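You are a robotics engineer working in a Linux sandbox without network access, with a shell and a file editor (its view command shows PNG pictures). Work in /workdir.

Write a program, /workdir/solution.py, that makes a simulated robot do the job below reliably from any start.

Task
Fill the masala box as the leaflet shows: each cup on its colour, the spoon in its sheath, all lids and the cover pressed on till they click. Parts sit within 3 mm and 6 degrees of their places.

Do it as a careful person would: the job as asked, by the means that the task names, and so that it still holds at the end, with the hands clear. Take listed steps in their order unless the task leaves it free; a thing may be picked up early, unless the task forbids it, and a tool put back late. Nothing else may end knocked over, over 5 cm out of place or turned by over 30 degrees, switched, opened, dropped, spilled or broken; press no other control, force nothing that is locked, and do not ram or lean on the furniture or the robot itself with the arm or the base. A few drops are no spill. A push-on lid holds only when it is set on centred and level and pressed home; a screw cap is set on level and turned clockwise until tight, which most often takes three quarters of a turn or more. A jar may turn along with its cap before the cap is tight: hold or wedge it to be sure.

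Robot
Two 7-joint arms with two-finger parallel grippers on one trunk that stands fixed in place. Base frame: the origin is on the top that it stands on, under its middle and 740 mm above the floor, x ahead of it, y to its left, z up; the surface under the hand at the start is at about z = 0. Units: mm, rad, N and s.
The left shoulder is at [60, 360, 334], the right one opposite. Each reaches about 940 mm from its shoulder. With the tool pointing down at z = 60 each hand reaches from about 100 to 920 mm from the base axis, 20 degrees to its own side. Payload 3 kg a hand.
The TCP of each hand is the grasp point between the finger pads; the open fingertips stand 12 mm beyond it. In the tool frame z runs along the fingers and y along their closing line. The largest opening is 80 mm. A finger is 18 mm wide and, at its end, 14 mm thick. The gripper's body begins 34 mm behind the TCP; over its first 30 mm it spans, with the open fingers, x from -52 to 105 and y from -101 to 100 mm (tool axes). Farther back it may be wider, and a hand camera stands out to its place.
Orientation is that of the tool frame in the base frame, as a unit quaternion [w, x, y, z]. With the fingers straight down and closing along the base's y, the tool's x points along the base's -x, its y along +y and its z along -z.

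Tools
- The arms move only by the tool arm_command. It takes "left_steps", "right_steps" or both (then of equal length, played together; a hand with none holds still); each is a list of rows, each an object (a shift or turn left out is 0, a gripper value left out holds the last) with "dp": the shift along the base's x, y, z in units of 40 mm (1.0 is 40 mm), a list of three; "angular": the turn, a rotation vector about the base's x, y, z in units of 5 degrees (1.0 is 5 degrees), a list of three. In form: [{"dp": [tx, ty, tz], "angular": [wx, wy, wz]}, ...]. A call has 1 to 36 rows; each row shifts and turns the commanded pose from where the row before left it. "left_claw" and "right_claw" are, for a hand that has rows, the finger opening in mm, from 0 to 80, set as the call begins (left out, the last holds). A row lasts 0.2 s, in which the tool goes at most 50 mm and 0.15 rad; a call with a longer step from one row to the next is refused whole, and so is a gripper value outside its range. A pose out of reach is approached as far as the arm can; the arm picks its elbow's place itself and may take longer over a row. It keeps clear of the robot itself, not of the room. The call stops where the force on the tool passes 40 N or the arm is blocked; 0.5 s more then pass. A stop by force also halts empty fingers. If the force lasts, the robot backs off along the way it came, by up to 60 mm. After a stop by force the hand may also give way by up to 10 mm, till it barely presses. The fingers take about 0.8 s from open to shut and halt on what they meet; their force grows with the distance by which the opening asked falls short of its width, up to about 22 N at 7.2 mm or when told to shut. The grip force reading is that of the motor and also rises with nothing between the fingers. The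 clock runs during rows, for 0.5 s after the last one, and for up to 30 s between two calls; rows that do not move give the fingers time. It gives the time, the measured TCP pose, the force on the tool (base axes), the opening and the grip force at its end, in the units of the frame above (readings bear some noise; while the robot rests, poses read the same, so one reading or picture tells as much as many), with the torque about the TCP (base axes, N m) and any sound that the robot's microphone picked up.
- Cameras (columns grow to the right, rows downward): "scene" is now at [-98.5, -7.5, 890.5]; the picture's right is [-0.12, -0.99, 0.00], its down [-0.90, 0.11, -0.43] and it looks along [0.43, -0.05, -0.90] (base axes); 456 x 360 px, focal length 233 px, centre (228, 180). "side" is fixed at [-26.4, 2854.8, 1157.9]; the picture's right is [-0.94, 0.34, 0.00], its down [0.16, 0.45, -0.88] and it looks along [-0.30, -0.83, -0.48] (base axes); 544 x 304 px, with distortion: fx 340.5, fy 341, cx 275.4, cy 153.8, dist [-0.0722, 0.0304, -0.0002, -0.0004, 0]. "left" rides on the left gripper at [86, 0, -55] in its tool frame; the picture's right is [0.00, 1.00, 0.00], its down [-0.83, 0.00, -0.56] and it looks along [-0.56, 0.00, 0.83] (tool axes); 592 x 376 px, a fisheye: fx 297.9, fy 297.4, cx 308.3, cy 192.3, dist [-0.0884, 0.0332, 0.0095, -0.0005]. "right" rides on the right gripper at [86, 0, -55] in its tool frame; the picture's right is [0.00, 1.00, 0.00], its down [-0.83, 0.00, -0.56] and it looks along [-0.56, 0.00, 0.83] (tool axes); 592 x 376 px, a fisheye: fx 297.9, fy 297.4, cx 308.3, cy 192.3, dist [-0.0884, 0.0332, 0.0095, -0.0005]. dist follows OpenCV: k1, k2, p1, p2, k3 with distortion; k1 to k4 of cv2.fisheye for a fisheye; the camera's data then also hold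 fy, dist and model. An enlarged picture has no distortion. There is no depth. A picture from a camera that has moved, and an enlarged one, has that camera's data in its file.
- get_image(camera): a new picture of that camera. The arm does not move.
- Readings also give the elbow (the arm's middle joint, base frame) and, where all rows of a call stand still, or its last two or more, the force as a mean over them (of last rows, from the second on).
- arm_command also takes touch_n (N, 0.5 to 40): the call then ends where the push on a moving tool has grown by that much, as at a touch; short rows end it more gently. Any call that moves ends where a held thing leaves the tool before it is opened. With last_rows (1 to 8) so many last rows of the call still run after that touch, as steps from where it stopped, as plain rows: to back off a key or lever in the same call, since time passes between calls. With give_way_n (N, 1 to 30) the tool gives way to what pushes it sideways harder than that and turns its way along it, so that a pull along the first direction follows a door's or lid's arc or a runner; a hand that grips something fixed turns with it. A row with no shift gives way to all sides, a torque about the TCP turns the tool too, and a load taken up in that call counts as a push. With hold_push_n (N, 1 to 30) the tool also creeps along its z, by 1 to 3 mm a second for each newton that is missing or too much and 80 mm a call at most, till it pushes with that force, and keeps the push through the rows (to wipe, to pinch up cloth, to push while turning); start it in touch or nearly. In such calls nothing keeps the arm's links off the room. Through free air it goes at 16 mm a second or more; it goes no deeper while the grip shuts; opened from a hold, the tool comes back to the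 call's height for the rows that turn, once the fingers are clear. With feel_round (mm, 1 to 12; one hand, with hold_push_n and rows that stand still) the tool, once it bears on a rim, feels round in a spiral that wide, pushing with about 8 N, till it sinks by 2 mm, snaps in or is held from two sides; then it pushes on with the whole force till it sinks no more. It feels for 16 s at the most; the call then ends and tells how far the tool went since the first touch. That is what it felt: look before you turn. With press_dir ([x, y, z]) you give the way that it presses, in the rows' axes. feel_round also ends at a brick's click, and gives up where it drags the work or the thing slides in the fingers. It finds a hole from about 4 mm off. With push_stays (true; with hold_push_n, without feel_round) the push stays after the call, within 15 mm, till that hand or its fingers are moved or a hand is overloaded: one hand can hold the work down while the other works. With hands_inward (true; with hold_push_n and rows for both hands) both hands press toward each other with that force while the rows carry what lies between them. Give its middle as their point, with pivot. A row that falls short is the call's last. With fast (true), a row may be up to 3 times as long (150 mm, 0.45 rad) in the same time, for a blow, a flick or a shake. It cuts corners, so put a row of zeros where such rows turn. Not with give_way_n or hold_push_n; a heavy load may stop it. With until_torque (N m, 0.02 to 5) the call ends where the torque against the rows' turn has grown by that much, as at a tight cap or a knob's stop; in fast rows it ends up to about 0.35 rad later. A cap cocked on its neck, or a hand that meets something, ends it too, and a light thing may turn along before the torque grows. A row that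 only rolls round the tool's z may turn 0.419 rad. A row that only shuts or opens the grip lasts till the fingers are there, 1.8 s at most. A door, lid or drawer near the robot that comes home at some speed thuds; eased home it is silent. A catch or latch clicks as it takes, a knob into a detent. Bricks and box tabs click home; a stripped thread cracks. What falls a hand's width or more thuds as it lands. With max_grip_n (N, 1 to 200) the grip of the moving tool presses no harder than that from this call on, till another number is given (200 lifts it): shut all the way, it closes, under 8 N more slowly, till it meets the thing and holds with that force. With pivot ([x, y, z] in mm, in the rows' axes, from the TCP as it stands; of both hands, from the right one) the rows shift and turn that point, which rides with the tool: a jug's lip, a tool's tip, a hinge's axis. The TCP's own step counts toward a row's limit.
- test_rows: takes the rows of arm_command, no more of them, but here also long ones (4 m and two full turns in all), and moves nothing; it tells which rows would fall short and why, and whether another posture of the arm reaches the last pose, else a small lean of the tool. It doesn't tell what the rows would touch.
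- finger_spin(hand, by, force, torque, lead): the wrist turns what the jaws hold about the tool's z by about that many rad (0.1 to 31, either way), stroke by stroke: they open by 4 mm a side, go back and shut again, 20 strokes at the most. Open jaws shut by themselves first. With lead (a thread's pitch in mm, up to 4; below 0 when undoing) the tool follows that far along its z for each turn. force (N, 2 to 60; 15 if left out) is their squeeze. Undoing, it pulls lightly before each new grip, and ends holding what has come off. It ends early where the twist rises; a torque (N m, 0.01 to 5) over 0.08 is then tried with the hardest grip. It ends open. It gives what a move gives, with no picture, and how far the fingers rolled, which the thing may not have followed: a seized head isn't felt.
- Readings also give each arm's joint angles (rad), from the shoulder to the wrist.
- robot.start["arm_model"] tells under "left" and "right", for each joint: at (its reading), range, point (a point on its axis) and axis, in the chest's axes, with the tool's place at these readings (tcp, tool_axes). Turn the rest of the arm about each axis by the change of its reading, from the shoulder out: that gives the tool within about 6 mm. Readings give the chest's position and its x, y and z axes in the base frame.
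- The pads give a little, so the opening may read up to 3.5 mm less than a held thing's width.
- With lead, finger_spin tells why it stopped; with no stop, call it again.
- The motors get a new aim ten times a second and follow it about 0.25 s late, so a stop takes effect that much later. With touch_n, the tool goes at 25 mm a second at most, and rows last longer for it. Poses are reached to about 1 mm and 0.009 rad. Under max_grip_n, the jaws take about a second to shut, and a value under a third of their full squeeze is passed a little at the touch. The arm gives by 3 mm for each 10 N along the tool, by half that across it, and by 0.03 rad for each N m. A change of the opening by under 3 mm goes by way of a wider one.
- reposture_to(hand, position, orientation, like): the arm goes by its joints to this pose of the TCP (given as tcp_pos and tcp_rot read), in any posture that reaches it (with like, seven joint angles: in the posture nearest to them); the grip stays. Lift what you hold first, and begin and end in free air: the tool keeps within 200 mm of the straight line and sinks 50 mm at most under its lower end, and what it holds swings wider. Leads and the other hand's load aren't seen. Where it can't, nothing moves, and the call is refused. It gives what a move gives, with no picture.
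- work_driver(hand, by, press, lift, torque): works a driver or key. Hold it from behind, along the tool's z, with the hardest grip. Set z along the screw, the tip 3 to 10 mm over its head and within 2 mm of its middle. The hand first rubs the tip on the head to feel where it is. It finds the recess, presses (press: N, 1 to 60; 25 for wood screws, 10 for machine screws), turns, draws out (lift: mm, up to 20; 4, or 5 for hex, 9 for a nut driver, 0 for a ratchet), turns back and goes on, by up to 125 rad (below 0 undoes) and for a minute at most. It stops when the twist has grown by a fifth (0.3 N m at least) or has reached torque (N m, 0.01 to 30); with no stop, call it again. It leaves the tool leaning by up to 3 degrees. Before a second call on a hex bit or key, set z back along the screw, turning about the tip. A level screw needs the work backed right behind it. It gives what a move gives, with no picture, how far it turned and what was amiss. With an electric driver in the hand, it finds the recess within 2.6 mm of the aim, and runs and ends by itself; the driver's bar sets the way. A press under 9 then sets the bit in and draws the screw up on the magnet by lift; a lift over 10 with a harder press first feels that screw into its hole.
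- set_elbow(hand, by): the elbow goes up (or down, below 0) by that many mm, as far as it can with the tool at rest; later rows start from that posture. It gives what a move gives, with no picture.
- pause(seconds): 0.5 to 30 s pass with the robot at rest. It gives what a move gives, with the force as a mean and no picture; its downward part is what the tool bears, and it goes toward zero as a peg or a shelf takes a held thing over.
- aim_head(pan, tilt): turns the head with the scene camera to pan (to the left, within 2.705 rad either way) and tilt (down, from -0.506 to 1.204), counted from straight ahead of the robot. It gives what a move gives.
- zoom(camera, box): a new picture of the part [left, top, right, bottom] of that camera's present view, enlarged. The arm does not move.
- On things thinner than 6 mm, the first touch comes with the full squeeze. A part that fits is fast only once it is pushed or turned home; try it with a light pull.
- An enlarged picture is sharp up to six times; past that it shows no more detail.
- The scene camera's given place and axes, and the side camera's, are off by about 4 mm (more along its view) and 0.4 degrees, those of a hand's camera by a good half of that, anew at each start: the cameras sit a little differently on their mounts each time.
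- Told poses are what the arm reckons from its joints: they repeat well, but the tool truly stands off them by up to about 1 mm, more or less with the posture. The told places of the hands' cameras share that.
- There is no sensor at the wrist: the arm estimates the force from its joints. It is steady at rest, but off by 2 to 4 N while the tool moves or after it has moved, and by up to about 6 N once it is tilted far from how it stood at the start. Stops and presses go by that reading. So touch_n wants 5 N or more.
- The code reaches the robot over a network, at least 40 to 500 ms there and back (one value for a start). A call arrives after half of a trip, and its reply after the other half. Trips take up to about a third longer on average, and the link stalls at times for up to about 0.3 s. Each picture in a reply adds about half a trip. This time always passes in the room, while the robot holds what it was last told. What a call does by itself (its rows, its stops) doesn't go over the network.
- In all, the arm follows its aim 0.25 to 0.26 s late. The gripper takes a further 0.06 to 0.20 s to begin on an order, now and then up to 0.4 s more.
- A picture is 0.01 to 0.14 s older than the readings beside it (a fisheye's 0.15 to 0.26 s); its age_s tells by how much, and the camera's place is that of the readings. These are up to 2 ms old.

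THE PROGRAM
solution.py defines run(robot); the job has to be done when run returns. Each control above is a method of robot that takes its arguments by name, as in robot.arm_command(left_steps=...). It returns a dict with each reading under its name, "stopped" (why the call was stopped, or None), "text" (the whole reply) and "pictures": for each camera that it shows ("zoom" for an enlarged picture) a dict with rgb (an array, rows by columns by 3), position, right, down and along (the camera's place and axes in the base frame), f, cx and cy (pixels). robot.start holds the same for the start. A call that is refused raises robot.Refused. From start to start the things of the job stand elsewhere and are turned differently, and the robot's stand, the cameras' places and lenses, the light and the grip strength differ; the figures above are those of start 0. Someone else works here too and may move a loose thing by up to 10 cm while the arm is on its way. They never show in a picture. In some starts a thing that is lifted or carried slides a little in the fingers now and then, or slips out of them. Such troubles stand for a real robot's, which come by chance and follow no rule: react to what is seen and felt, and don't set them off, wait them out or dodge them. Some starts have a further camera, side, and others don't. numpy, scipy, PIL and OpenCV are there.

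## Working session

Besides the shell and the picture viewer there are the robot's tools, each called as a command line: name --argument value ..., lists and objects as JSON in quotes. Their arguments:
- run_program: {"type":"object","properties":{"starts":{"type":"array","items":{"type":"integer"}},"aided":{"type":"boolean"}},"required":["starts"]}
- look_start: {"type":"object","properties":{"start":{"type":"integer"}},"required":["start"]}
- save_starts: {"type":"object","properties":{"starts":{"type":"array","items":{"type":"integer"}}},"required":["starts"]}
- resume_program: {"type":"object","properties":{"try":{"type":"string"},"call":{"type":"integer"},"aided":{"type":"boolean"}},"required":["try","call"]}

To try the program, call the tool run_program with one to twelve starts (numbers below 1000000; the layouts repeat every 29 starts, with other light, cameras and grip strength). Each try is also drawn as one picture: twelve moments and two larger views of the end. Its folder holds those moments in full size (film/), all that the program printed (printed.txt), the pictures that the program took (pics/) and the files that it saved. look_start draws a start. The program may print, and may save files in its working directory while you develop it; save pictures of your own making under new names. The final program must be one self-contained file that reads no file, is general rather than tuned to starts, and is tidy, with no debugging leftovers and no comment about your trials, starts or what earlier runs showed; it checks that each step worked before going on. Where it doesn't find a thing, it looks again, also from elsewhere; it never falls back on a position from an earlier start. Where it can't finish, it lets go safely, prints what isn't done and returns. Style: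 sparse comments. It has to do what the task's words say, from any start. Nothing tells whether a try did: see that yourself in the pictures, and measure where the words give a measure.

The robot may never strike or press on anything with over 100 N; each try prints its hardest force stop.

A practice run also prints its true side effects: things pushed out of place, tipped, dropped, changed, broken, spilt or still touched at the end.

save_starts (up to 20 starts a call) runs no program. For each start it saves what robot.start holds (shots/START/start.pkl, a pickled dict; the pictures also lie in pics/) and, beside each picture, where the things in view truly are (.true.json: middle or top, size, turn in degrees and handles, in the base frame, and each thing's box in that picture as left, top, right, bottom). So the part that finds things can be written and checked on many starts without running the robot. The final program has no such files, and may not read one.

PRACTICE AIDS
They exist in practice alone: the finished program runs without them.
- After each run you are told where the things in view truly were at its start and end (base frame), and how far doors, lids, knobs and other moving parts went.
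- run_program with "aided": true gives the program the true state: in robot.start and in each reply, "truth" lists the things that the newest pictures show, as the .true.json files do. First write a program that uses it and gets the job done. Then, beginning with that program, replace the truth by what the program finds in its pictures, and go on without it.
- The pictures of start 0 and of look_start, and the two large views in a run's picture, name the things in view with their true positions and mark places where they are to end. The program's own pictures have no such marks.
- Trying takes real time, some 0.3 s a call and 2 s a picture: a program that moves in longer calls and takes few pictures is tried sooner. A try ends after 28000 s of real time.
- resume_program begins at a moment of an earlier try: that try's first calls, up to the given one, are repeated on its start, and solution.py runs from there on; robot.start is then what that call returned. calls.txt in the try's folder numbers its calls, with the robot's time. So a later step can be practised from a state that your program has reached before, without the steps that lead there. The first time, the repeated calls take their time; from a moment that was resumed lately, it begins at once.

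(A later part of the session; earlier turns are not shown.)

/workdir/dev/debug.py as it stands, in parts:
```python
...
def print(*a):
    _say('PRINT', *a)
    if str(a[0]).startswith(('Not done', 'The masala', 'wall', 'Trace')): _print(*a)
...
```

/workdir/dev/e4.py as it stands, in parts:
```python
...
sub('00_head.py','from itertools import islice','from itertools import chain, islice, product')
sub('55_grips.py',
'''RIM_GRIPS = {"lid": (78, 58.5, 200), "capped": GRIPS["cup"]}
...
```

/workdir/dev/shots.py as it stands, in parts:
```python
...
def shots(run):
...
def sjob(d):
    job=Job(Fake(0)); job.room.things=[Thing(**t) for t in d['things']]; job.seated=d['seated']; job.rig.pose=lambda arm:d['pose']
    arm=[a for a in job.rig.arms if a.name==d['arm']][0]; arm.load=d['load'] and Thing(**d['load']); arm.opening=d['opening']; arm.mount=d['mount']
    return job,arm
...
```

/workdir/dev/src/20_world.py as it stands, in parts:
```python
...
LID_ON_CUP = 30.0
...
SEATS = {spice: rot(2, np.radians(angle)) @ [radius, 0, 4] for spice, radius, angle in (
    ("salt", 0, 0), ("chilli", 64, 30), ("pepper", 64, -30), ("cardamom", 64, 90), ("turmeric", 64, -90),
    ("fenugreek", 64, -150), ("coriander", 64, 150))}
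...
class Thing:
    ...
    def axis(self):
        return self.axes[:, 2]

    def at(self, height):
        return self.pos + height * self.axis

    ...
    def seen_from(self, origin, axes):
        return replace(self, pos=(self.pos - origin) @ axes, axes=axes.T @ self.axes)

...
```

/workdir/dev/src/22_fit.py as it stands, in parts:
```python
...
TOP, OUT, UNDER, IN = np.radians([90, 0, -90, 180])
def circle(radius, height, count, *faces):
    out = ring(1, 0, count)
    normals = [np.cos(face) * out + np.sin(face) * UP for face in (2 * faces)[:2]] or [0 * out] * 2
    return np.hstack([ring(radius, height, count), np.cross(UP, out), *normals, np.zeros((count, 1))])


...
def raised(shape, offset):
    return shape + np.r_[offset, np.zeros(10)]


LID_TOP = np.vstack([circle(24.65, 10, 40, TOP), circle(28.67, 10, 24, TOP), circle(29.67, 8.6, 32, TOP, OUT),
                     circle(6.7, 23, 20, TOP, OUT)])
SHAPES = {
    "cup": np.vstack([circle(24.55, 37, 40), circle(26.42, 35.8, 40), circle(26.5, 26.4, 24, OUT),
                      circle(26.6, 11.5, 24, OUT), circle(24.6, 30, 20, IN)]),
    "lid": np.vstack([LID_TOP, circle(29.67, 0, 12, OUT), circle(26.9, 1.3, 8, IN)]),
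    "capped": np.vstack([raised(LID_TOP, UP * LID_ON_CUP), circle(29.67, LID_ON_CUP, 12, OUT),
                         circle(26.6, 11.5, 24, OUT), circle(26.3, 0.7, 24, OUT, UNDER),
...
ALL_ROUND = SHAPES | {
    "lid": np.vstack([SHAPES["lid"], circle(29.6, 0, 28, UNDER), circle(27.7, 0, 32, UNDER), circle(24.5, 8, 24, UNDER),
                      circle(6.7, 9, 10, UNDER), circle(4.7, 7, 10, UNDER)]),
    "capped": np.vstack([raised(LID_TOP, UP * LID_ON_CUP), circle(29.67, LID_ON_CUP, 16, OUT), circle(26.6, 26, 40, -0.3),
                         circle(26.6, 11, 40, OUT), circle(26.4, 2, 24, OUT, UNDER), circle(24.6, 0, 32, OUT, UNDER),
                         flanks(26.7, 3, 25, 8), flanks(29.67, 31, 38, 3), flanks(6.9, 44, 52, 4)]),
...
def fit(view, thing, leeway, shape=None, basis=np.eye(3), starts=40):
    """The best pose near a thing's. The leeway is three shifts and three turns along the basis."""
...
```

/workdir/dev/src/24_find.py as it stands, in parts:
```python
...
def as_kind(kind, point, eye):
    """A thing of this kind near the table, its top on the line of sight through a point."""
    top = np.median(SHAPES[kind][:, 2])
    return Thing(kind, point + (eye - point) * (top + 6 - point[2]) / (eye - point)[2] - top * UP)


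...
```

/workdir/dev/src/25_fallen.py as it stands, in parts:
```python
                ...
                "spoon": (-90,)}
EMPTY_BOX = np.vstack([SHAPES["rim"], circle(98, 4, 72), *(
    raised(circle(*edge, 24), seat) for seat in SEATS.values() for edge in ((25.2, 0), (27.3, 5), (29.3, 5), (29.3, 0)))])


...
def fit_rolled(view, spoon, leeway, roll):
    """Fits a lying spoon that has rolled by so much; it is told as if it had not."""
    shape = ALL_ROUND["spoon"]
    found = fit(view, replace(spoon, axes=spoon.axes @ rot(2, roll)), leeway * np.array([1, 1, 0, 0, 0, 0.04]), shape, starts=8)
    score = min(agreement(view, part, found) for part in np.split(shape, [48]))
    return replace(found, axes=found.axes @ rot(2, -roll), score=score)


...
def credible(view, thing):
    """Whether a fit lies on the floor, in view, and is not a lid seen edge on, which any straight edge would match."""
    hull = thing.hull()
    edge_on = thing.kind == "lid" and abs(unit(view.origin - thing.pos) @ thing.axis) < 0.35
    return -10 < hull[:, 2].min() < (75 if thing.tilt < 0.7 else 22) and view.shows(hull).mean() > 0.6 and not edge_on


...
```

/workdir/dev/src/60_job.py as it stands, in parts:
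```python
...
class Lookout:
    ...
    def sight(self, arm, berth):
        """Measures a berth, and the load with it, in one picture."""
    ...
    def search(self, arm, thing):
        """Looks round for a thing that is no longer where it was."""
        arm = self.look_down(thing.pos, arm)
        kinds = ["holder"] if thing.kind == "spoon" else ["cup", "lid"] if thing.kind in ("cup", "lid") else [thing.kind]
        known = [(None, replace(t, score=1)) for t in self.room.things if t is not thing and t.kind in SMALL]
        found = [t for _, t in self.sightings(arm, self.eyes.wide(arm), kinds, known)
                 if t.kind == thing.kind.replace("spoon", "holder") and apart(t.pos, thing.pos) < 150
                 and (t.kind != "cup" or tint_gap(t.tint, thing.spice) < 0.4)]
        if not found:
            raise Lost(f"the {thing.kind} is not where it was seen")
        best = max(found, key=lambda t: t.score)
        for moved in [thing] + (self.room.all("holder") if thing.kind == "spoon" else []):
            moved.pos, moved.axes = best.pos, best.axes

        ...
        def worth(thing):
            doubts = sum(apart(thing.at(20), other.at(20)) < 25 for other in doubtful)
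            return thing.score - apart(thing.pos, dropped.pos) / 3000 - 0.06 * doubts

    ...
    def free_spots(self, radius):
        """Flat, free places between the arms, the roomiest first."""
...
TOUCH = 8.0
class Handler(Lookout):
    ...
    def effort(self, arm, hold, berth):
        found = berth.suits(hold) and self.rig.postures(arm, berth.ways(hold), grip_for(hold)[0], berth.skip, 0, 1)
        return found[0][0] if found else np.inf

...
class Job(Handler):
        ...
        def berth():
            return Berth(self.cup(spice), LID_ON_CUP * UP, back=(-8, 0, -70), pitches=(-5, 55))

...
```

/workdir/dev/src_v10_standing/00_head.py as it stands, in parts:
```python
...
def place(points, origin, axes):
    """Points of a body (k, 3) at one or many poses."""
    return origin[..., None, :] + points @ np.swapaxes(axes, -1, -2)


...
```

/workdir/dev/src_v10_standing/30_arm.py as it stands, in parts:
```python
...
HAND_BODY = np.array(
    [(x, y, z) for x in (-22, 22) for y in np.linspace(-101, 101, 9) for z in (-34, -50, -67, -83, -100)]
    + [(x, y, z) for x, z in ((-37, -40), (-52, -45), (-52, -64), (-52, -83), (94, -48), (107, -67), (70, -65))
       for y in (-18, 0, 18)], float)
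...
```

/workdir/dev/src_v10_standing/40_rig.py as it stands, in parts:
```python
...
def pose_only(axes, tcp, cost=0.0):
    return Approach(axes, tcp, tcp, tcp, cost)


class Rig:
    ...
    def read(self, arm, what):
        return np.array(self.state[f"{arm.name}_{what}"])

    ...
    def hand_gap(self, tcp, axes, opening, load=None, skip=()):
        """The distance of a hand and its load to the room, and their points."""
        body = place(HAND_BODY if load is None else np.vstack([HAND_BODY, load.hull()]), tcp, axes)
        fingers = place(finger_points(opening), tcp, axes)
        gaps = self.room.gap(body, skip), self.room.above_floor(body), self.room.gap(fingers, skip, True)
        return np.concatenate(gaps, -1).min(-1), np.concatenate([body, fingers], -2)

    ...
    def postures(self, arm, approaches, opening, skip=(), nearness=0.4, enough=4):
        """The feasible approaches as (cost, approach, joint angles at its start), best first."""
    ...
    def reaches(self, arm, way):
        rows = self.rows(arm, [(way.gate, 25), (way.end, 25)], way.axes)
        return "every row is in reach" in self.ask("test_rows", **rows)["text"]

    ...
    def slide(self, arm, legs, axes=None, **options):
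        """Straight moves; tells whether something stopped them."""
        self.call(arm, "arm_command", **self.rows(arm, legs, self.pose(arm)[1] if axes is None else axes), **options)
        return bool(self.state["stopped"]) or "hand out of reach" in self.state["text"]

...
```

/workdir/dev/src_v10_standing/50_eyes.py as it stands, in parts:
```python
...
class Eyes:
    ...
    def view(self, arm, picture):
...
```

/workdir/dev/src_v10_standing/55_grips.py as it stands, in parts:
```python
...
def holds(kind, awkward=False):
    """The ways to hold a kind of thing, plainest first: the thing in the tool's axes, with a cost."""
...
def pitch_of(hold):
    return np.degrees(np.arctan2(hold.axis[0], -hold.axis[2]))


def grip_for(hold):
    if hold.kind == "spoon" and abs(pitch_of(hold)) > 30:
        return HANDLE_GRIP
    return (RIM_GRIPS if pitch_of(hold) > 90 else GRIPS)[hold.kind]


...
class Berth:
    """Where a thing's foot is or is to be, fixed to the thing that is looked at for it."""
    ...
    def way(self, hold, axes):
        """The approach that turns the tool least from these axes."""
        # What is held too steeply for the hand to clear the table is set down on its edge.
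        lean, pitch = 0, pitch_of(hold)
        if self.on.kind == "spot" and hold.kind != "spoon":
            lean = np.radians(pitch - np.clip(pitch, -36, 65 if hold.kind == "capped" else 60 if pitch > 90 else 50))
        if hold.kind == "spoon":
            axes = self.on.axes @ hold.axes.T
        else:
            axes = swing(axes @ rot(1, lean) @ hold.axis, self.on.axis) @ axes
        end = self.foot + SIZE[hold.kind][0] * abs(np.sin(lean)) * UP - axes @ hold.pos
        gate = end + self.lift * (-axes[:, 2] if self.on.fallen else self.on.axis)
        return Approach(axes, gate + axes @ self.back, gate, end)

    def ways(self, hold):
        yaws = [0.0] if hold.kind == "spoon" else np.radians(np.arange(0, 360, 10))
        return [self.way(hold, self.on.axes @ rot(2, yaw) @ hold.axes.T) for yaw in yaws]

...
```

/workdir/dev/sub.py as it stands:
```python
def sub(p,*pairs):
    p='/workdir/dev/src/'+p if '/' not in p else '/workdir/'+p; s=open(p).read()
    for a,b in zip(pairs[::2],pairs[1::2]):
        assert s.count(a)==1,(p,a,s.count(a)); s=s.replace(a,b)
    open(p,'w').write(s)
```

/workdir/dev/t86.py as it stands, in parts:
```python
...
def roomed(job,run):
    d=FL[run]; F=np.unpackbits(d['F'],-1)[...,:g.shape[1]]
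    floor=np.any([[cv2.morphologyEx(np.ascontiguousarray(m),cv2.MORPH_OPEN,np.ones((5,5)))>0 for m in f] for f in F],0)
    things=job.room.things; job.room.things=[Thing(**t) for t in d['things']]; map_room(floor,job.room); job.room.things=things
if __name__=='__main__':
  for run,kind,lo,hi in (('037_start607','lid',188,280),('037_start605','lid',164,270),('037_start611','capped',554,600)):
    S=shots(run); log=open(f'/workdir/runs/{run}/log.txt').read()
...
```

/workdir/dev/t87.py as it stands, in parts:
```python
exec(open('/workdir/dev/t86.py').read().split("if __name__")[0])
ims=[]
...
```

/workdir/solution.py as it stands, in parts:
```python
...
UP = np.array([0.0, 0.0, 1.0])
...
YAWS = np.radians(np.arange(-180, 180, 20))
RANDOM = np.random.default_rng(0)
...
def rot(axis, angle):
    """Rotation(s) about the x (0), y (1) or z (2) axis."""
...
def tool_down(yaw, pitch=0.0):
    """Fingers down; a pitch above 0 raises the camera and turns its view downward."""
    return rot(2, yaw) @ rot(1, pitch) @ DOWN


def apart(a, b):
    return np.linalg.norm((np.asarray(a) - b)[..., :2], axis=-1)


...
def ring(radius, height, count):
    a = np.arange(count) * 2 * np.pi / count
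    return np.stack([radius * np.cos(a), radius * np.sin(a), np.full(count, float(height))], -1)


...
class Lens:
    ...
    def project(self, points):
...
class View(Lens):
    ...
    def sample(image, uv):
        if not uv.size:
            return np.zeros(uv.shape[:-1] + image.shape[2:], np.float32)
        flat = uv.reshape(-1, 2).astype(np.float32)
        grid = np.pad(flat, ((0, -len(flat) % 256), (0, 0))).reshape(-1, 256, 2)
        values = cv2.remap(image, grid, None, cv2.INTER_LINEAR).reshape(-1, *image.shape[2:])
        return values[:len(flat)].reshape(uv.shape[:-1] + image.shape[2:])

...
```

```bash
cd /workdir; python - <<'P'
exec(open('dev/sub.py').read())
sub('55_grips.py','''            lean = np.radians(pitch - np.clip(pitch, -36, 65 if hold.kind == "capped" else 60 if pitch > 90 else 50))''',
'''            steepest = 65 if hold.kind == "capped" else 60 if pitch > 110 else 50
            lean = np.radians(pitch - np.clip(pitch, -36, steepest))''')
P
dev/build.sh; cat > dev/t88.py <<'P'
exec(open('/workdir/dev/t86.py').read().split("if __name__")[0])
run='037_start607'; S=shots(run); n=max(k for k in S if k<=1284); d=S[n]
job,arm=sjob(d); roomed(job,run); job.room.things=[t for t in job.room.things if not t.fallen]
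for kind in ('lid','capped','cup'):
  for hold,c in holds(kind,True):
    if abs(hold.axis[1])>0.05: continue
    arm.load=replace(hold,fallen=True); arm.opening=grip_for(hold)[1]
    w=Berth(next(job.free_spots(32.5)),lift=40,back=(-20,0,-55)).ways(hold)[0]
    print(kind,round(pitch_of(hold)),[round(float(job.effort(arm,hold,Berth(s,lift=40,back=(-20,0,-55)))),1) for s in islice(job.free_spots(32.5),2)], place(HAND_BODY,w.end,w.axes)[:,2].min().round(1))
P
python dev/t88.py
```

```text
1891 lines
lid 0 [0.1, 0.1] 70.5
lid 15 [0.2, 0.1] 65.6
lid 30 [0.2, 0.2] 52.4
lid -15 [0.2, 0.1] 60.5
lid 40 [0.2, 0.2] 40.5
lid -27 [0.2, 0.1] 39.4
lid 50 [0.8, 0.8] 28.2
lid -38 [1.3, 1.3] 24.2
lid 58 [0.3, 0.2] 32.6
lid -48 [0.5, 0.5] 29.6
lid 70 [0.3, 0.2] 38.6
lid 85 [0.3, 0.2] 42.9
lid 92 [1.0, 0.9] 27.4
lid 115 [2.2, 2.3] 18.7
lid 130 [1.8, 1.9] 21.2
lid 143 [1.8, 1.8] 21.8
lid 160 [2.0, 2.0] 20.2
capped 0 [0.1, 0.1] 100.5
capped 15 [0.2, 0.1] 95.6
capped 30 [0.2, 0.2] 82.4
capped -15 [0.2, 0.1] 90.5
capped 40 [0.2, 0.2] 70.5
capped -27 [0.2, 0.1] 69.4
capped 50 [0.3, 0.2] 58.2
capped -38 [0.2, 0.2] 54.2
capped 58 [0.2, 0.3] 48.2
capped -48 [0.2, 0.2] 58.9
capped 70 [0.2, 0.4] 42.3
capped 85 [0.2, 0.3] 47.2
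capped 92 [inf, inf] 10.1
capped 115 [2.6, 2.7] 16.3
capped 130 [2.3, 2.5] 17.8
capped 143 [2.4, 2.5] 17.4
capped 160 [2.9, 3.0] 14.3
cup 0 [0.1, 0.1] 68.0
cup 15 [0.2, 0.1] 63.1
cup 30 [0.2, 0.2] 49.9
cup -15 [0.2, 0.1] 58.0
cup 40 [0.2, 0.2] 38.0
cup -27 [0.2, 0.1] 36.9
cup 50 [1.2, 1.2] 25.7
cup -38 [1.7, 1.7] 21.6
cup 58 [0.6, 0.6] 29.7
cup -48 [1.0, 1.0] 26.5
cup 70 [0.3, 0.2] 35.2
cup 85 [0.3, 0.2] 39.1
```

```bash
cd /workdir; python - <<'P'
exec(open('dev/sub.py').read())
sub('55_grips.py','''            steepest = 65 if hold.kind == "capped" else 60 if pitch > 110 else 50
''','''            steepest = (65 if hold.kind == "capped" else 60 if pitch > 90 else 50) - 8 * (90 < pitch < 110)
''')
P
dev/build.sh; python dev/t88.py | grep " 92 "; awk 'length>122{print FILENAME":"FNR": "length}' dev/src/*.py; cat dev/src/24_find.py dev/src/26_mount.py
```

```text
1891 lines
lid 92 [1.4, 1.4] 24.2
capped 92 [1.7, 1.7] 22.4
dev/src/20_world.py:58: 127
dev/src/22_fit.py:112: 124
dev/src/24_find.py:68: 130
dev/src/24_find.py:89: 124
dev/src/24_find.py:209: 123
dev/src/25_fallen.py:36: 127
dev/src/25_fallen.py:46: 128
dev/src/40_rig.py:121: 127
dev/src/50_eyes.py:16: 127
dev/src/60_job.py:277: 125
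dev/src/60_job.py:288: 125
dev/src/60_job.py:373: 126
# ---------------------------------------------------------------- finding things

def tint(rgb):
    red, green, blue = np.moveaxis(np.log(rgb + 8), -1, 0)
    return np.stack([red - green, green - blue, np.log(rgb.max(-1) + 8)], -1)


def floor_kinds(rgb):
    """Where the table and where a board shows."""
    warm, yellow, bright = np.moveaxis(tint(rgb), -1, 0)
    return ((warm < -0.07) & (warm > -0.3) & (yellow > 0.02) & (yellow < 0.26),
            (warm > 0.1) & (warm < 0.38) & (yellow > -0.02) & (yellow < 0.2) & (bright > 3.5) & (bright < 4.85))


def from_above(view, height, step, slant=0.95):
    """A level grid of points under the camera, their colours, and which of them are seen."""
    reach = (view.origin[2] - height) * np.tan(slant)
    x, y = (np.arange(max(low, middle - reach), min(high, middle + reach), step)
            for middle, (low, high) in zip(view.origin, WORK_AREA))
    points = np.stack(np.broadcast_arrays(x[:, None], y, height), -1)
    uv = view.project(points)
    return points, view.sample(view.rgb, uv), (view.sample(view.clear, uv) > 0.99) & (apart(points, view.origin) < reach)


def peaks(score, least, spacing, most):
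    top = (score >= cv2.dilate(score, np.ones((spacing, spacing)))) & (score > least)
    return np.argwhere(top)[np.argsort(-score[top])[:most]]


def ring_places(view, radius, height, least, most):
    """Where a level or tilted ring of this radius may lie."""
    step = 1.5 if radius < 50 else 2.5
    points, rgb, seen = from_above(view, height, step)
    edges = widened(edge_field(rgb) * seen[..., None], 2.0)
    edges /= np.maximum(np.linalg.norm(edges, axis=-1, keepdims=True), 1)
    half, round_, best = int(radius / step) + 3, ring(1, 0, 360)[:, :2], 0
    for squash, angle in [(1, 0)] + [(0.8, a) for a in np.radians([0, 45, 90, 135]) if radius < 50]:
        axes = rot(2, angle)[:2, :2]
        cells = np.round(round_ * [squash, 1] @ axes.T * radius / step).astype(int) + half
        x, y = unit(round_ / [squash, 1] @ axes.T).T
        kernel = np.zeros((2 * half + 1, 2 * half + 1, 2), np.float32)
        np.add.at(kernel, (cells[:, 1], cells[:, 0]), np.stack([x * x - y * y, 2 * x * y], 1) / 360)
        best = np.maximum(best, sum(cv2.filter2D(edges[..., k], -1, kernel[..., k], borderType=cv2.BORDER_CONSTANT)
                                    for k in (0, 1)))
    return [points[i, j] for i, j in peaks(best * seen, least, 2 * half - 5, most)]


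def on_floor(view, point, radius):
    around = point * [1, 1, 0] + ring(radius, 6, 36)
    return np.sum(np.any(floor_kinds(view.colour(around)), 0) & view.shows(around)) > 8


def tint_gap(seen, spice):
    return np.linalg.norm((seen - SPICE_TINTS[spice]) * [1, 0.7, 0.3], axis=-1)


def filling(view, cup):
    """The colour of what is in a cup."""
    return tint(np.median(view.colour(place(np.vstack([ring(r, 31, 24) for r in (9, 13, 16)]), cup.pos, cup.axes)), 0))


def settle(view, thing, leeway, starts=40):
    """Fits a thing that stands on the table, on a board, or tilted on a board's edge."""
    top = np.median(SHAPES[thing.kind][:, 2])
    sight = view.origin - thing.at(top)

    def standing(height):
        return replace(thing, axes=np.eye(3), pos=thing.at(top) + sight * (height + top - thing.at(top)[2]) / sight[2] - top * UP)

    lean = 0.15 if thing.kind == "cover" else 0.5
    loose = [fit(view, guess, [leeway, leeway, rise, lean, lean, 0], starts=starts)
             for guess, rise in ((standing(7.5), 2.5), (thing, 5))]
    fits = [fit(view, standing(height), [leeway, leeway, 0.4, 0, 0, 0], starts=16) for height in (0, BOARD_TOP)]
    if thing.kind == "cover":
        return max(fits + loose, key=lambda t: t.score)
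    return max(fits + [t for t in loose if 0.06 < t.tilt < 0.6], key=lambda t: t.score - 0.02 * (t.tilt > 0))


def as_kind(kind, point, eye):
    """A thing of this kind near the table, its top on the line of sight through a point."""
    top = np.median(SHAPES[kind][:, 2])
    return Thing(kind, point + (eye - point) * (top + 6 - point[2]) / (eye - point)[2] - top * UP)


def small_things(view, kinds):
    """What may be cups, lids or capped cups."""
    for spot in ring_places(view, 26, 25, 0.3, 16):
        if between(view.origin - spot, UP) < 0.8 and on_floor(view, spot, 40):
            best = max((fit(view, as_kind(kind, spot, view.origin), [12, 12, 8, 0.5, 0.5, 0], starts=20) for kind in kinds),
                       key=lambda t: t.score)
            if best.score > 0.55 and view.shows(best.at(20) + ring(28, 0, 20)).mean() > 0.7:
                yield best


def identify(view, thing, kinds):
    """Which of the kinds a small thing is, from an enlarged picture."""
    top = thing.at(np.median(SHAPES[thing.kind][:, 2]))
    guesses = [thing if kind == thing.kind else as_kind(kind, top, view.origin) for kind in kinds]
    return max((settle(view, guess, 6, 24) for guess in guesses), key=lambda t: t.score)


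def hidden_in_box(points, eye, seated):
    """Which points are hidden by the wall or by seated cups; all in the box's axes."""
    def lifted(height):
        return points + (eye - points) * (np.maximum(height - points[..., 2:], 0) / (eye[2] - points[..., 2:]))

    hidden = apart(lifted(66), np.zeros(3)) > 98
    for spice in seated:
        for height in (15, 30, 43):
            hidden |= (points[..., 2] < 30) & (apart(lifted(height), SEATS[spice]) < 29.5)
    return hidden


def box_inside(view, box, seated):
    """The edges in the box that can be seen: free seats and the lids of seated cups."""
    shape = np.vstack([raised(LID_TOP[::2], seat + UP * LID_ON_CUP) if spice in seated
                       else raised(SHAPES["disc"], seat) for spice, seat in SEATS.items()])
    return shape[~hidden_in_box(shape[:, :3], (view.origin - box.pos) @ box.axes, seated)]


def fit_box(view, box, seated, leeway):
    inside = box_inside(view, box, seated)
    box = fit(view, box, leeway, np.vstack([SHAPES["rim"], inside]), starts=16)
    return replace(box, score=min(box.score, agreement(view, inside, box)))


def measure_box(view, box, seated, offset):
    """The box, placed best at the seat or sheath that has this offset."""
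    box = fit_box(view, replace(box, pos=box.pos * [1, 1, 0]), seated, [8, 8, 1, 0, 0, 0.1])
    if box.score < 0.45:
        return None
    if not offset[:2].any():
        return box
    detail = raised(SHAPES["sheath"], SHEATH * [1, 1, 0]) if offset is SHEATH else raised(SHAPES["disc"], offset)
    detail = detail[~hidden_in_box(detail[:, :3], (view.origin - box.pos) @ box.axes, seated)]
    near = fit(view, box, [1.5, 1.5, 0, 0, 0, 0], detail, starts=8) if len(detail) > 10 else box
    return near if near.score > 0.6 else box


def seat_tints(view, box, seated):
    """The colour at each seat that can be seen."""
    eye, tints = (view.origin - box.pos) @ box.axes, {}
    for spice, seat in SEATS.items():
        spots = seat + ring(18, 30 * (spice in seated), 20)
        points = place(spots, box.pos, box.axes)
        seen = view.shows(points) & ~hidden_in_box(spots, eye, seated)
        if seen.sum() > 8:
            tints[spice] = tint(np.median(view.colour(points[seen]), 0))
    return tints


def boxes(view, seated):
    for spot in ring_places(view, 99, 66, 0.3, 2):
        rim = fit(view, Thing("box", spot * [1, 1, 0]), [12, 12, 3, 0, 0, 0], SHAPES["rim"], starts=8)
        options = []
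        for yaw in np.radians(np.arange(0, 360, 6)):
            box = replace(rim, axes=rot(2, yaw))
            gaps = [min(tint_gap(seen, spice), 0.7) for spice, seen in seat_tints(view, box, seated).items()]
            if len(gaps) > 3:
                options.append((np.mean(gaps) - 0.2 * agreement(view, box_inside(view, box, seated), box, 4.0), yaw))
        if options and rim.score > 0.4:
            box = fit_box(view, replace(rim, axes=rot(2, min(options)[1])), seated, [6, 6, 3, 0, 0, 0.15])
            if box.score > 0.45:
                yield box


def covers(view):
    for spot in ring_places(view, 99, 20, 0.3, 2):
        cover = fit(view, Thing("cover", spot - 12 * UP), [14, 14, 8, 0.15, 0.15, 0], starts=20)
        if cover.score > 0.55 and on_floor(view, spot, 60):
            yield cover


def holders(view):
    points, rgb, seen = from_above(view, BOARD_TOP + 20, 1.5, 0.7)
    warm, yellow, bright = np.moveaxis(tint(rgb), -1, 0)
    wood = seen & (warm > 0.08) & (warm < 0.32) & (yellow > 0.22) & (yellow < 0.6) & (bright > 4.5)
    share = [cv2.blur(wood.astype(np.float32), (size, size)) for size in (13, 31)]
    for i, j in peaks(share[0] - 2 * share[1], 0.12, 21, 5):
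        holder = fit(view, Thing("holder", points[i, j] - 20 * UP), [7, 7, 0, 0, 0, 0], starts=12)
        if holder.score > 0.5 and on_floor(view, holder.pos, 20):
            yield holder


def measure_holder(view, thing):
    """The spoon's holder, or the spoon that stands in it."""
    holder = fit(view, replace(thing, kind="holder"), [8, 8, 1, 0, 0, 0], starts=20)
    if holder.score < 0.4:
        return None
    if thing.kind == "holder":
        return holder
    yaws = rot(2, np.radians(np.arange(0, 360, 3)))
    scores = agreement(view, SHAPES["bowl"], replace(holder, axes=yaws), 2.0)
    spoon = replace(holder, kind="spoon", axes=yaws[np.argmax(scores)])
    spoon = fit(view, spoon, [2, 2, 0.4, 0, 0, 0.25], SHAPES["bowl"], starts=32)
    return spoon if spoon.score > 0.3 else None


def best_of(sightings, spacing):
    """One thing for each place, from (camera's place, thing) pairs: the clearest sighting of the likeliest kind."""
    def worth(pair):
        return pair[1].score - 0.3 * between(pair[0] - pair[1].pos, UP) ** 2

    things, rest = [], sorted(sightings, key=worth, reverse=True)
    while rest:
        middle = rest[0][1].at(20)
        same = [pair for pair in rest if apart(pair[1].at(20), middle) < spacing]
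        rest = [pair for pair in rest if apart(pair[1].at(20), middle) >= spacing]
        things.append(max(same, key=lambda pair: sum((worth(p) - 0.4) ** 2 for p in same if p[1].kind == pair[1].kind))[1])
    return things


def name_cups(cups, spices):
    """Gives each spice the cup of its colour."""
    if not cups or not spices:
        return []
    cost = np.array([[tint_gap(cup.tint, spice) - 0.3 * cup.score for spice in spices] for cup in cups])
    return [replace(cups[i], spice=spices[j]) for i, j in zip(*linear_sum_assignment(np.minimum(cost, 0.3)))
            if cost[i, j] < 0.3]


def floor_grid():
    x, y = (np.arange(low, high, FLOOR_STEP) for low, high in WORK_AREA)
    return np.stack(np.broadcast_arrays(x[:, None], y, 4.0), -1)


def floor_seen(view):
    """Where table and boards show, less specks such as those of the leaflet's print."""
    seen = np.array(floor_kinds(view.colour(floor_grid()))) & view.shows(floor_grid())
    return np.array([cv2.morphologyEx(m.astype(np.uint8), cv2.MORPH_OPEN, np.ones((5, 5))) for m in seen]) > 0


def map_room(floor, room):
    """Finds the boards, the walls and the leaflet from where table and boards were seen."""
    points = floor_grid()
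    x, y = points[:, 0, 0], points[0, :, 1]
    table, board = floor
    soft = [cv2.GaussianBlur(m.astype(np.float32), None, 20 / FLOOR_STEP) for m in (table & ~board, board & ~table)]
    room.floor = np.dstack([points[..., :2], BOARD_TOP * (soft[1] + 1e-3) / (soft[0] + soft[1] + 2e-3)])
    free = table | board
    room.right_wall = y[np.argmax(free[(x > 150) & (x < 600)].mean(0) > 0.4)]
    room.back_wall = x[np.nonzero(free.sum(1) > 100 / FLOOR_STEP)[0].max(initial=len(x) // 2)]
    for thing in room.things:
        free |= apart(points, thing.pos) < SIZE[thing.kind][0] + 8
    taken = ~free & (x[:, None] > 400) & (x[:, None] < room.back_wall - 60) & (y > room.right_wall + 20) & (y < 480)
    taken = cv2.morphologyEx(taken.astype(np.uint8), cv2.MORPH_OPEN, np.ones((11, 41)))
    count, labels, stats, _ = cv2.connectedComponentsWithStats(taken)
    if count > 1:
        rows, columns = np.nonzero(labels == 1 + np.argmax(stats[1:, cv2.CC_STAT_AREA]))
        room.leaflet = (x[rows.min()] - 5, y[columns.min()] - 10, y[columns.max()] + 10)


def mount_error(shots, box):
    """How a hand camera is shifted and turned on its mount (tool axes), from (view, tool axes) of the empty box."""
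    leeway = np.r_[3, 3, 3, 0.006, 0.006, 0.006, 20, 20, 0.1]
    change, views = np.zeros(9), [copy(view) for view, _ in shots]
    for blur in np.repeat([8.0, 4.0, 2.0, 1.0], 5):
        firmness, force = np.diag(leeway ** -2.0), -change / leeway ** 2
        moved = replace(box, pos=box.pos * [1, 1, 0] + [*change[6:8], 0], axes=rot(2, change[8]) @ box.axes)
        for view, (told, tool) in zip(views, shots):
            view.origin, view.axes = told.origin + tool @ change[:3], turn(tool @ change[3:6]) @ told.axes
            shape = np.vstack([SHAPES["rim"], box_inside(view, moved, ())])
            points, across, seen = outline(view, shape, moved.pos, moved.axes)
            match, offset, clear = pull(view, points, across, blur)
            slope = np.hstack([-across @ tool, -np.cross(points - view.origin, across) @ tool,
                               across[:, :2], np.cross(points - moved.pos, across)[:, 2:]])
            weighted = slope.T * seen * clear * match / (blur * view.pixel(moved.pos)) ** 2
            firmness, force = firmness + weighted @ slope, force + weighted @ offset
        change += np.linalg.solve(firmness, force)
    return change[:6], replace(moved, score=min(agreement(view, SHAPES["rim"], moved) for view in views))
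```

```bash
cd /workdir; cp -r dev/src dev/src_v11; awk 'length>120{print FILENAME":"FNR": "$0}' dev/src/*.py
```

```text
dev/src/20_world.py:58:         return place(np.vstack([ring(foot, 0, 16), ring(radius + 0.5, shoulder, 16), ring(8, height, 8)]), self.pos, self.axes)
dev/src/22_fit.py:49:     "capped": np.vstack([raised(LID_TOP, UP * LID_ON_CUP), circle(29.67, LID_ON_CUP, 16, OUT), circle(26.6, 26, 40, -0.3),
dev/src/22_fit.py:112:         jolt = np.linalg.solve(np.swapaxes(np.linalg.cholesky(firmness[best]), 1, 2), RANDOM.normal(size=(len(best), 6, 3)))
dev/src/24_find.py:22:     return points, view.sample(view.rgb, uv), (view.sample(view.clear, uv) > 0.99) & (apart(points, view.origin) < reach)
dev/src/24_find.py:68:         return replace(thing, axes=np.eye(3), pos=thing.at(top) + sight * (height + top - thing.at(top)[2]) / sight[2] - top * UP)
dev/src/24_find.py:89:             best = max((fit(view, as_kind(kind, spot, view.origin), [12, 12, 8, 0.5, 0.5, 0], starts=20) for kind in kinds),
dev/src/24_find.py:209:         things.append(max(same, key=lambda pair: sum((worth(p) - 0.4) ** 2 for p in same if p[1].kind == pair[1].kind))[1])
dev/src/25_fallen.py:6:     raised(circle(*edge, 24), seat) for seat in SEATS.values() for edge in ((25.2, 0), (27.3, 5), (29.3, 5), (29.3, 0)))])
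dev/src/25_fallen.py:36:     axes = rot(2, RANDOM.uniform(-np.pi, np.pi, count)) @ rot(1, np.radians(RANDOM.normal(tilt, 5 * (kind != "spoon"), count)))
dev/src/25_fallen.py:46:     found = fit(view, replace(spoon, axes=spoon.axes @ rot(2, roll)), leeway * np.array([1, 1, 0, 0, 0, 0.04]), shape, starts=8)
dev/src/40_rig.py:121:         return min(self.arms, key=lambda arm: min((f[0] for f in self.postures(arm, approaches, arm.opening)), default=np.inf))
dev/src/50_eyes.py:16:     return [pose_only(tool_down(yaw), box.pos + offset, np.hypot(*offset[:2]) / 30) for offset in offsets for yaw in YAWS[::2]]
dev/src/50_eyes.py:54:             shanks = [(11, s * (arm.opening / 2 + y), -z) for s in (1, -1) for y in range(13, 21) for z in range(16, 25)]
dev/src/55_grips.py:33:             found.append((thing.seen_from(np.array(tcp), rot(0, lean) @ tool_down(0, np.radians(pitch))), cost + shy / 3))
dev/src/60_job.py:158:         kinds = ["holder"] if thing.kind == "spoon" else ["cup", "lid"] if thing.kind in ("cup", "lid") else [thing.kind]
dev/src/60_job.py:277:                 if self.rig.hand_gap(way.end, way.axes, arm.opening, None, berth.skip)[0] > 0 and self.rig.reaches(arm, way):
dev/src/60_job.py:288:         self.rig.slide(arm, [(way.gate, 5), (way.end + 10 * axis, 5), (way.end - beyond * axis, 2)], way.axes, touch_n=TOUCH)
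dev/src/60_job.py:373:         near = [t for t in self.room.things if t.kind in ("cup", "lid") and not t.fallen and apart(t.pos, thing.at(20)) < 130]
```

```bash
cd /workdir; python - <<'P'
exec(open('dev/sub.py').read())
sub('20_world.py','''        return place(np.vstack([ring(foot, 0, 16), ring(radius + 0.5, shoulder, 16), ring(8, height, 8)]), self.pos, self.axes)''',
'''        rings = ring(foot, 0, 16), ring(radius + 0.5, shoulder, 16), ring(8, height, 8)
        return place(np.vstack(rings), self.pos, self.axes)''')
sub('22_fit.py','''    "capped": np.vstack([raised(LID_TOP, UP * LID_ON_CUP), circle(29.67, LID_ON_CUP, 16, OUT), circle(26.6, 26, 40, -0.3),
                         circle(26.6, 11, 40, OUT), circle(26.4, 2, 24, OUT, UNDER), circle(24.6, 0, 32, OUT, UNDER),
''','''    "capped": np.vstack([raised(LID_TOP, UP * LID_ON_CUP), circle(29.67, LID_ON_CUP, 16, OUT),
                         circle(26.6, 26, 40, -0.3), circle(26.6, 11, 40, OUT),
                         circle(26.4, 2, 24, OUT, UNDER), circle(24.6, 0, 32, OUT, UNDER),
''',
'''        jolt = np.linalg.solve(np.swapaxes(np.linalg.cholesky(firmness[best]), 1, 2), RANDOM.normal(size=(len(best), 6, 3)))
''','''        root = np.swapaxes(np.linalg.cholesky(firmness[best]), 1, 2)
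        jolt = np.linalg.solve(root, RANDOM.normal(size=(len(best), 6, 3)))
''')
sub('24_find.py','''    uv = view.project(points)
    return points, view.sample(view.rgb, uv), (view.sample(view.clear, uv) > 0.99) & (apart(points, view.origin) < reach)
''','''    uv = view.project(points)
    seen = (view.sample(view.clear, uv) > 0.99) & (apart(points, view.origin) < reach)
    return points, view.sample(view.rgb, uv), seen
''',
'''        return replace(thing, axes=np.eye(3), pos=thing.at(top) + sight * (height + top - thing.at(top)[2]) / sight[2] - top * UP)
''','''        along = (height + top - thing.at(top)[2]) / sight[2]
        return replace(thing, axes=np.eye(3), pos=thing.at(top) + along * sight - top * UP)
''',
'''            best = max((fit(view, as_kind(kind, spot, view.origin), [12, 12, 8, 0.5, 0.5, 0], starts=20) for kind in kinds),
                       key=lambda t: t.score)
''','''            guesses = (as_kind(kind, spot, view.origin) for kind in kinds)
            best = max((fit(view, g, [12, 12, 8, 0.5, 0.5, 0], starts=20) for g in guesses), key=lambda t: t.score)
''',
'''        things.append(max(same, key=lambda pair: sum((worth(p) - 0.4) ** 2 for p in same if p[1].kind == pair[1].kind))[1])
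''','''        votes = [sum((worth(pair) - 0.4) ** 2 for pair in same if pair[1].kind == thing.kind) for _, thing in same]
        things.append(same[np.argmax(votes)][1])
''')
sub('25_fallen.py','''EMPTY_BOX = np.vstack([SHAPES["rim"], circle(98, 4, 72), *(
    raised(circle(*edge, 24), seat) for seat in SEATS.values() for edge in ((25.2, 0), (27.3, 5), (29.3, 5), (29.3, 0)))])
''','''SEAT_EDGES = np.vstack([circle(*edge, 24) for edge in ((25.2, 0), (27.3, 5), (29.3, 5), (29.3, 0))])
EMPTY_BOX = np.vstack([SHAPES["rim"], circle(98, 4, 72), *(raised(SEAT_EDGES, seat) for seat in SEATS.values())])
''',
'''    axes = rot(2, RANDOM.uniform(-np.pi, np.pi, count)) @ rot(1, np.radians(RANDOM.normal(tilt, 5 * (kind != "spoon"), count)))
''','''    yaws, tilts = RANDOM.uniform(-np.pi, np.pi, count), RANDOM.normal(tilt, 5 * (kind != "spoon"), count)
    axes = rot(2, yaws) @ rot(1, np.radians(tilts))
''',
'''    shape = ALL_ROUND["spoon"]
    found = fit(view, replace(spoon, axes=spoon.axes @ rot(2, roll)), leeway * np.array([1, 1, 0, 0, 0, 0.04]), shape, starts=8)
''','''    shape, rolled = ALL_ROUND["spoon"], replace(spoon, axes=spoon.axes @ rot(2, roll))
    found = fit(view, rolled, leeway * np.array([1, 1, 0, 0, 0, 0.04]), shape, starts=8)
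''',
'''    """Whether a fit lies on the floor, in view, and is not a lid seen edge on, which any straight edge would match."""''',
'''    """Whether a fit lies on the floor, is in view, and is no lid seen edge on, as any straight edge matches that."""''')
sub('40_rig.py','''        return min(self.arms, key=lambda arm: min((f[0] for f in self.postures(arm, approaches, arm.opening)), default=np.inf))
''','''        costs = [min((f[0] for f in self.postures(arm, approaches, arm.opening)), default=np.inf) for arm in self.arms]
        return self.arms[np.argmin(costs)]
''')
sub('50_eyes.py','''    return [pose_only(tool_down(yaw), box.pos + offset, np.hypot(*offset[:2]) / 30) for offset in offsets for yaw in YAWS[::2]]
''','''    return [pose_only(tool_down(yaw), box.pos + offset, np.hypot(*offset[:2]) / 30)
            for offset in offsets for yaw in YAWS[::2]]
''',
'''            shanks = [(11, s * (arm.opening / 2 + y), -z) for s in (1, -1) for y in range(13, 21) for z in range(16, 25)]
''','''            # The grey shanks of the fingers give the white balance.
            shanks = [(11, side * (arm.opening / 2 + y), -z)
                      for side, y, z in product((1, -1), range(13, 21), range(16, 25))]
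''')
sub('55_grips.py','''            found.append((thing.seen_from(np.array(tcp), rot(0, lean) @ tool_down(0, np.radians(pitch))), cost + shy / 3))
''','''            axes = rot(0, lean) @ tool_down(0, np.radians(pitch))
            found.append((thing.seen_from(np.array(tcp), axes), cost + shy / 3))
''')
sub('60_job.py','''        kinds = ["holder"] if thing.kind == "spoon" else ["cup", "lid"] if thing.kind in ("cup", "lid") else [thing.kind]
''','''        kind = "holder" if thing.kind == "spoon" else thing.kind
        kinds = ["cup", "lid"] if kind in ("cup", "lid") else [kind]
''',
'''                 if t.kind == thing.kind.replace("spoon", "holder") and apart(t.pos, thing.pos) < 150
''','''                 if t.kind == kind and apart(t.pos, thing.pos) < 150
''',
'''                if self.rig.hand_gap(way.end, way.axes, arm.opening, None, berth.skip)[0] > 0 and self.rig.reaches(arm, way):
''','''                gap, _ = self.rig.hand_gap(way.end, way.axes, arm.opening, None, berth.skip)
                if gap > 0 and self.rig.reaches(arm, way):
''',
'''        self.rig.slide(arm, [(way.gate, 5), (way.end + 10 * axis, 5), (way.end - beyond * axis, 2)], way.axes, touch_n=TOUCH)
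''','''        legs = [(way.gate, 5), (way.end + 10 * axis, 5), (way.end - beyond * axis, 2)]
        self.rig.slide(arm, legs, way.axes, touch_n=TOUCH)
''',
'''        near = [t for t in self.room.things if t.kind in ("cup", "lid") and not t.fallen and apart(t.pos, thing.at(20)) < 130]
''','''        near = [t for t in self.room.things
                if t.kind in ("cup", "lid") and not t.fallen and apart(t.pos, thing.at(20)) < 130]
''')
P
dev/build.sh; awk 'length>120{print FILENAME":"FNR": "$0}' dev/src/*.py
cat > dev/unused.py <<'P'
import ast,collections,builtins,symtable
src=open('/workdir/solution.py').read(); T=ast.parse(src)
uses=collections.Counter()
for n in ast.walk(T):
    if isinstance(n,ast.Name) and isinstance(n.ctx,ast.Load): uses[n.id]+=1
    if isinstance(n,ast.Attribute) and isinstance(n.ctx,ast.Load): uses[n.attr]+=1
for n in ast.walk(T):
    if isinstance(n,(ast.FunctionDef,ast.ClassDef)) and not uses[n.name] and not n.name.startswith('__'): print('unused def',n.name)
    if isinstance(n,(ast.Import,ast.ImportFrom)):
        for a in n.names:
            if not uses[a.asname or a.name]: print('unused import',a.name)
    if isinstance(n,ast.Attribute) and isinstance(n.ctx,ast.Store) and not uses[n.attr]: print('unused attr',n.attr)
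top=set()
for n in T.body:
    if isinstance(n,ast.Assign):
        for t in ast.walk(n):
            if isinstance(t,ast.Name) and isinstance(t.ctx,ast.Store) and t.id.isupper() and not uses[t.id]: print('unused const',t.id)
for f in ast.walk(T):
    if isinstance(f,ast.FunctionDef):
        st={n.id for n in ast.walk(f) if isinstance(n,ast.Name) and isinstance(n.ctx,ast.Store)}|{a.arg for a in f.args.args}
        ld={n.id for n in ast.walk(f) if isinstance(n,ast.Name) and isinstance(n.ctx,ast.Load)}
        if st-ld-{'_','self'}: print(f.name,'unused locals',st-ld-{'_','self'})
G={}; exec(src,G)
def walk(t):
    for s in t.get_symbols():
        if s.is_global() and s.is_referenced() and s.get_name() not in G and not hasattr(builtins,s.get_name()): print('undefined',t.get_name(),s.get_name())
    for c in t.get_children(): walk(c)
walk(symtable.symtable(src,'s','exec'))
P
python dev/unused.py
```

```text
1907 lines
unused def run
clear_hands unused locals {'axes'}
undefined top spice
undefined top radius
undefined top angle
undefined top edge
undefined top b
undefined top x
undefined top y
undefined top z
```

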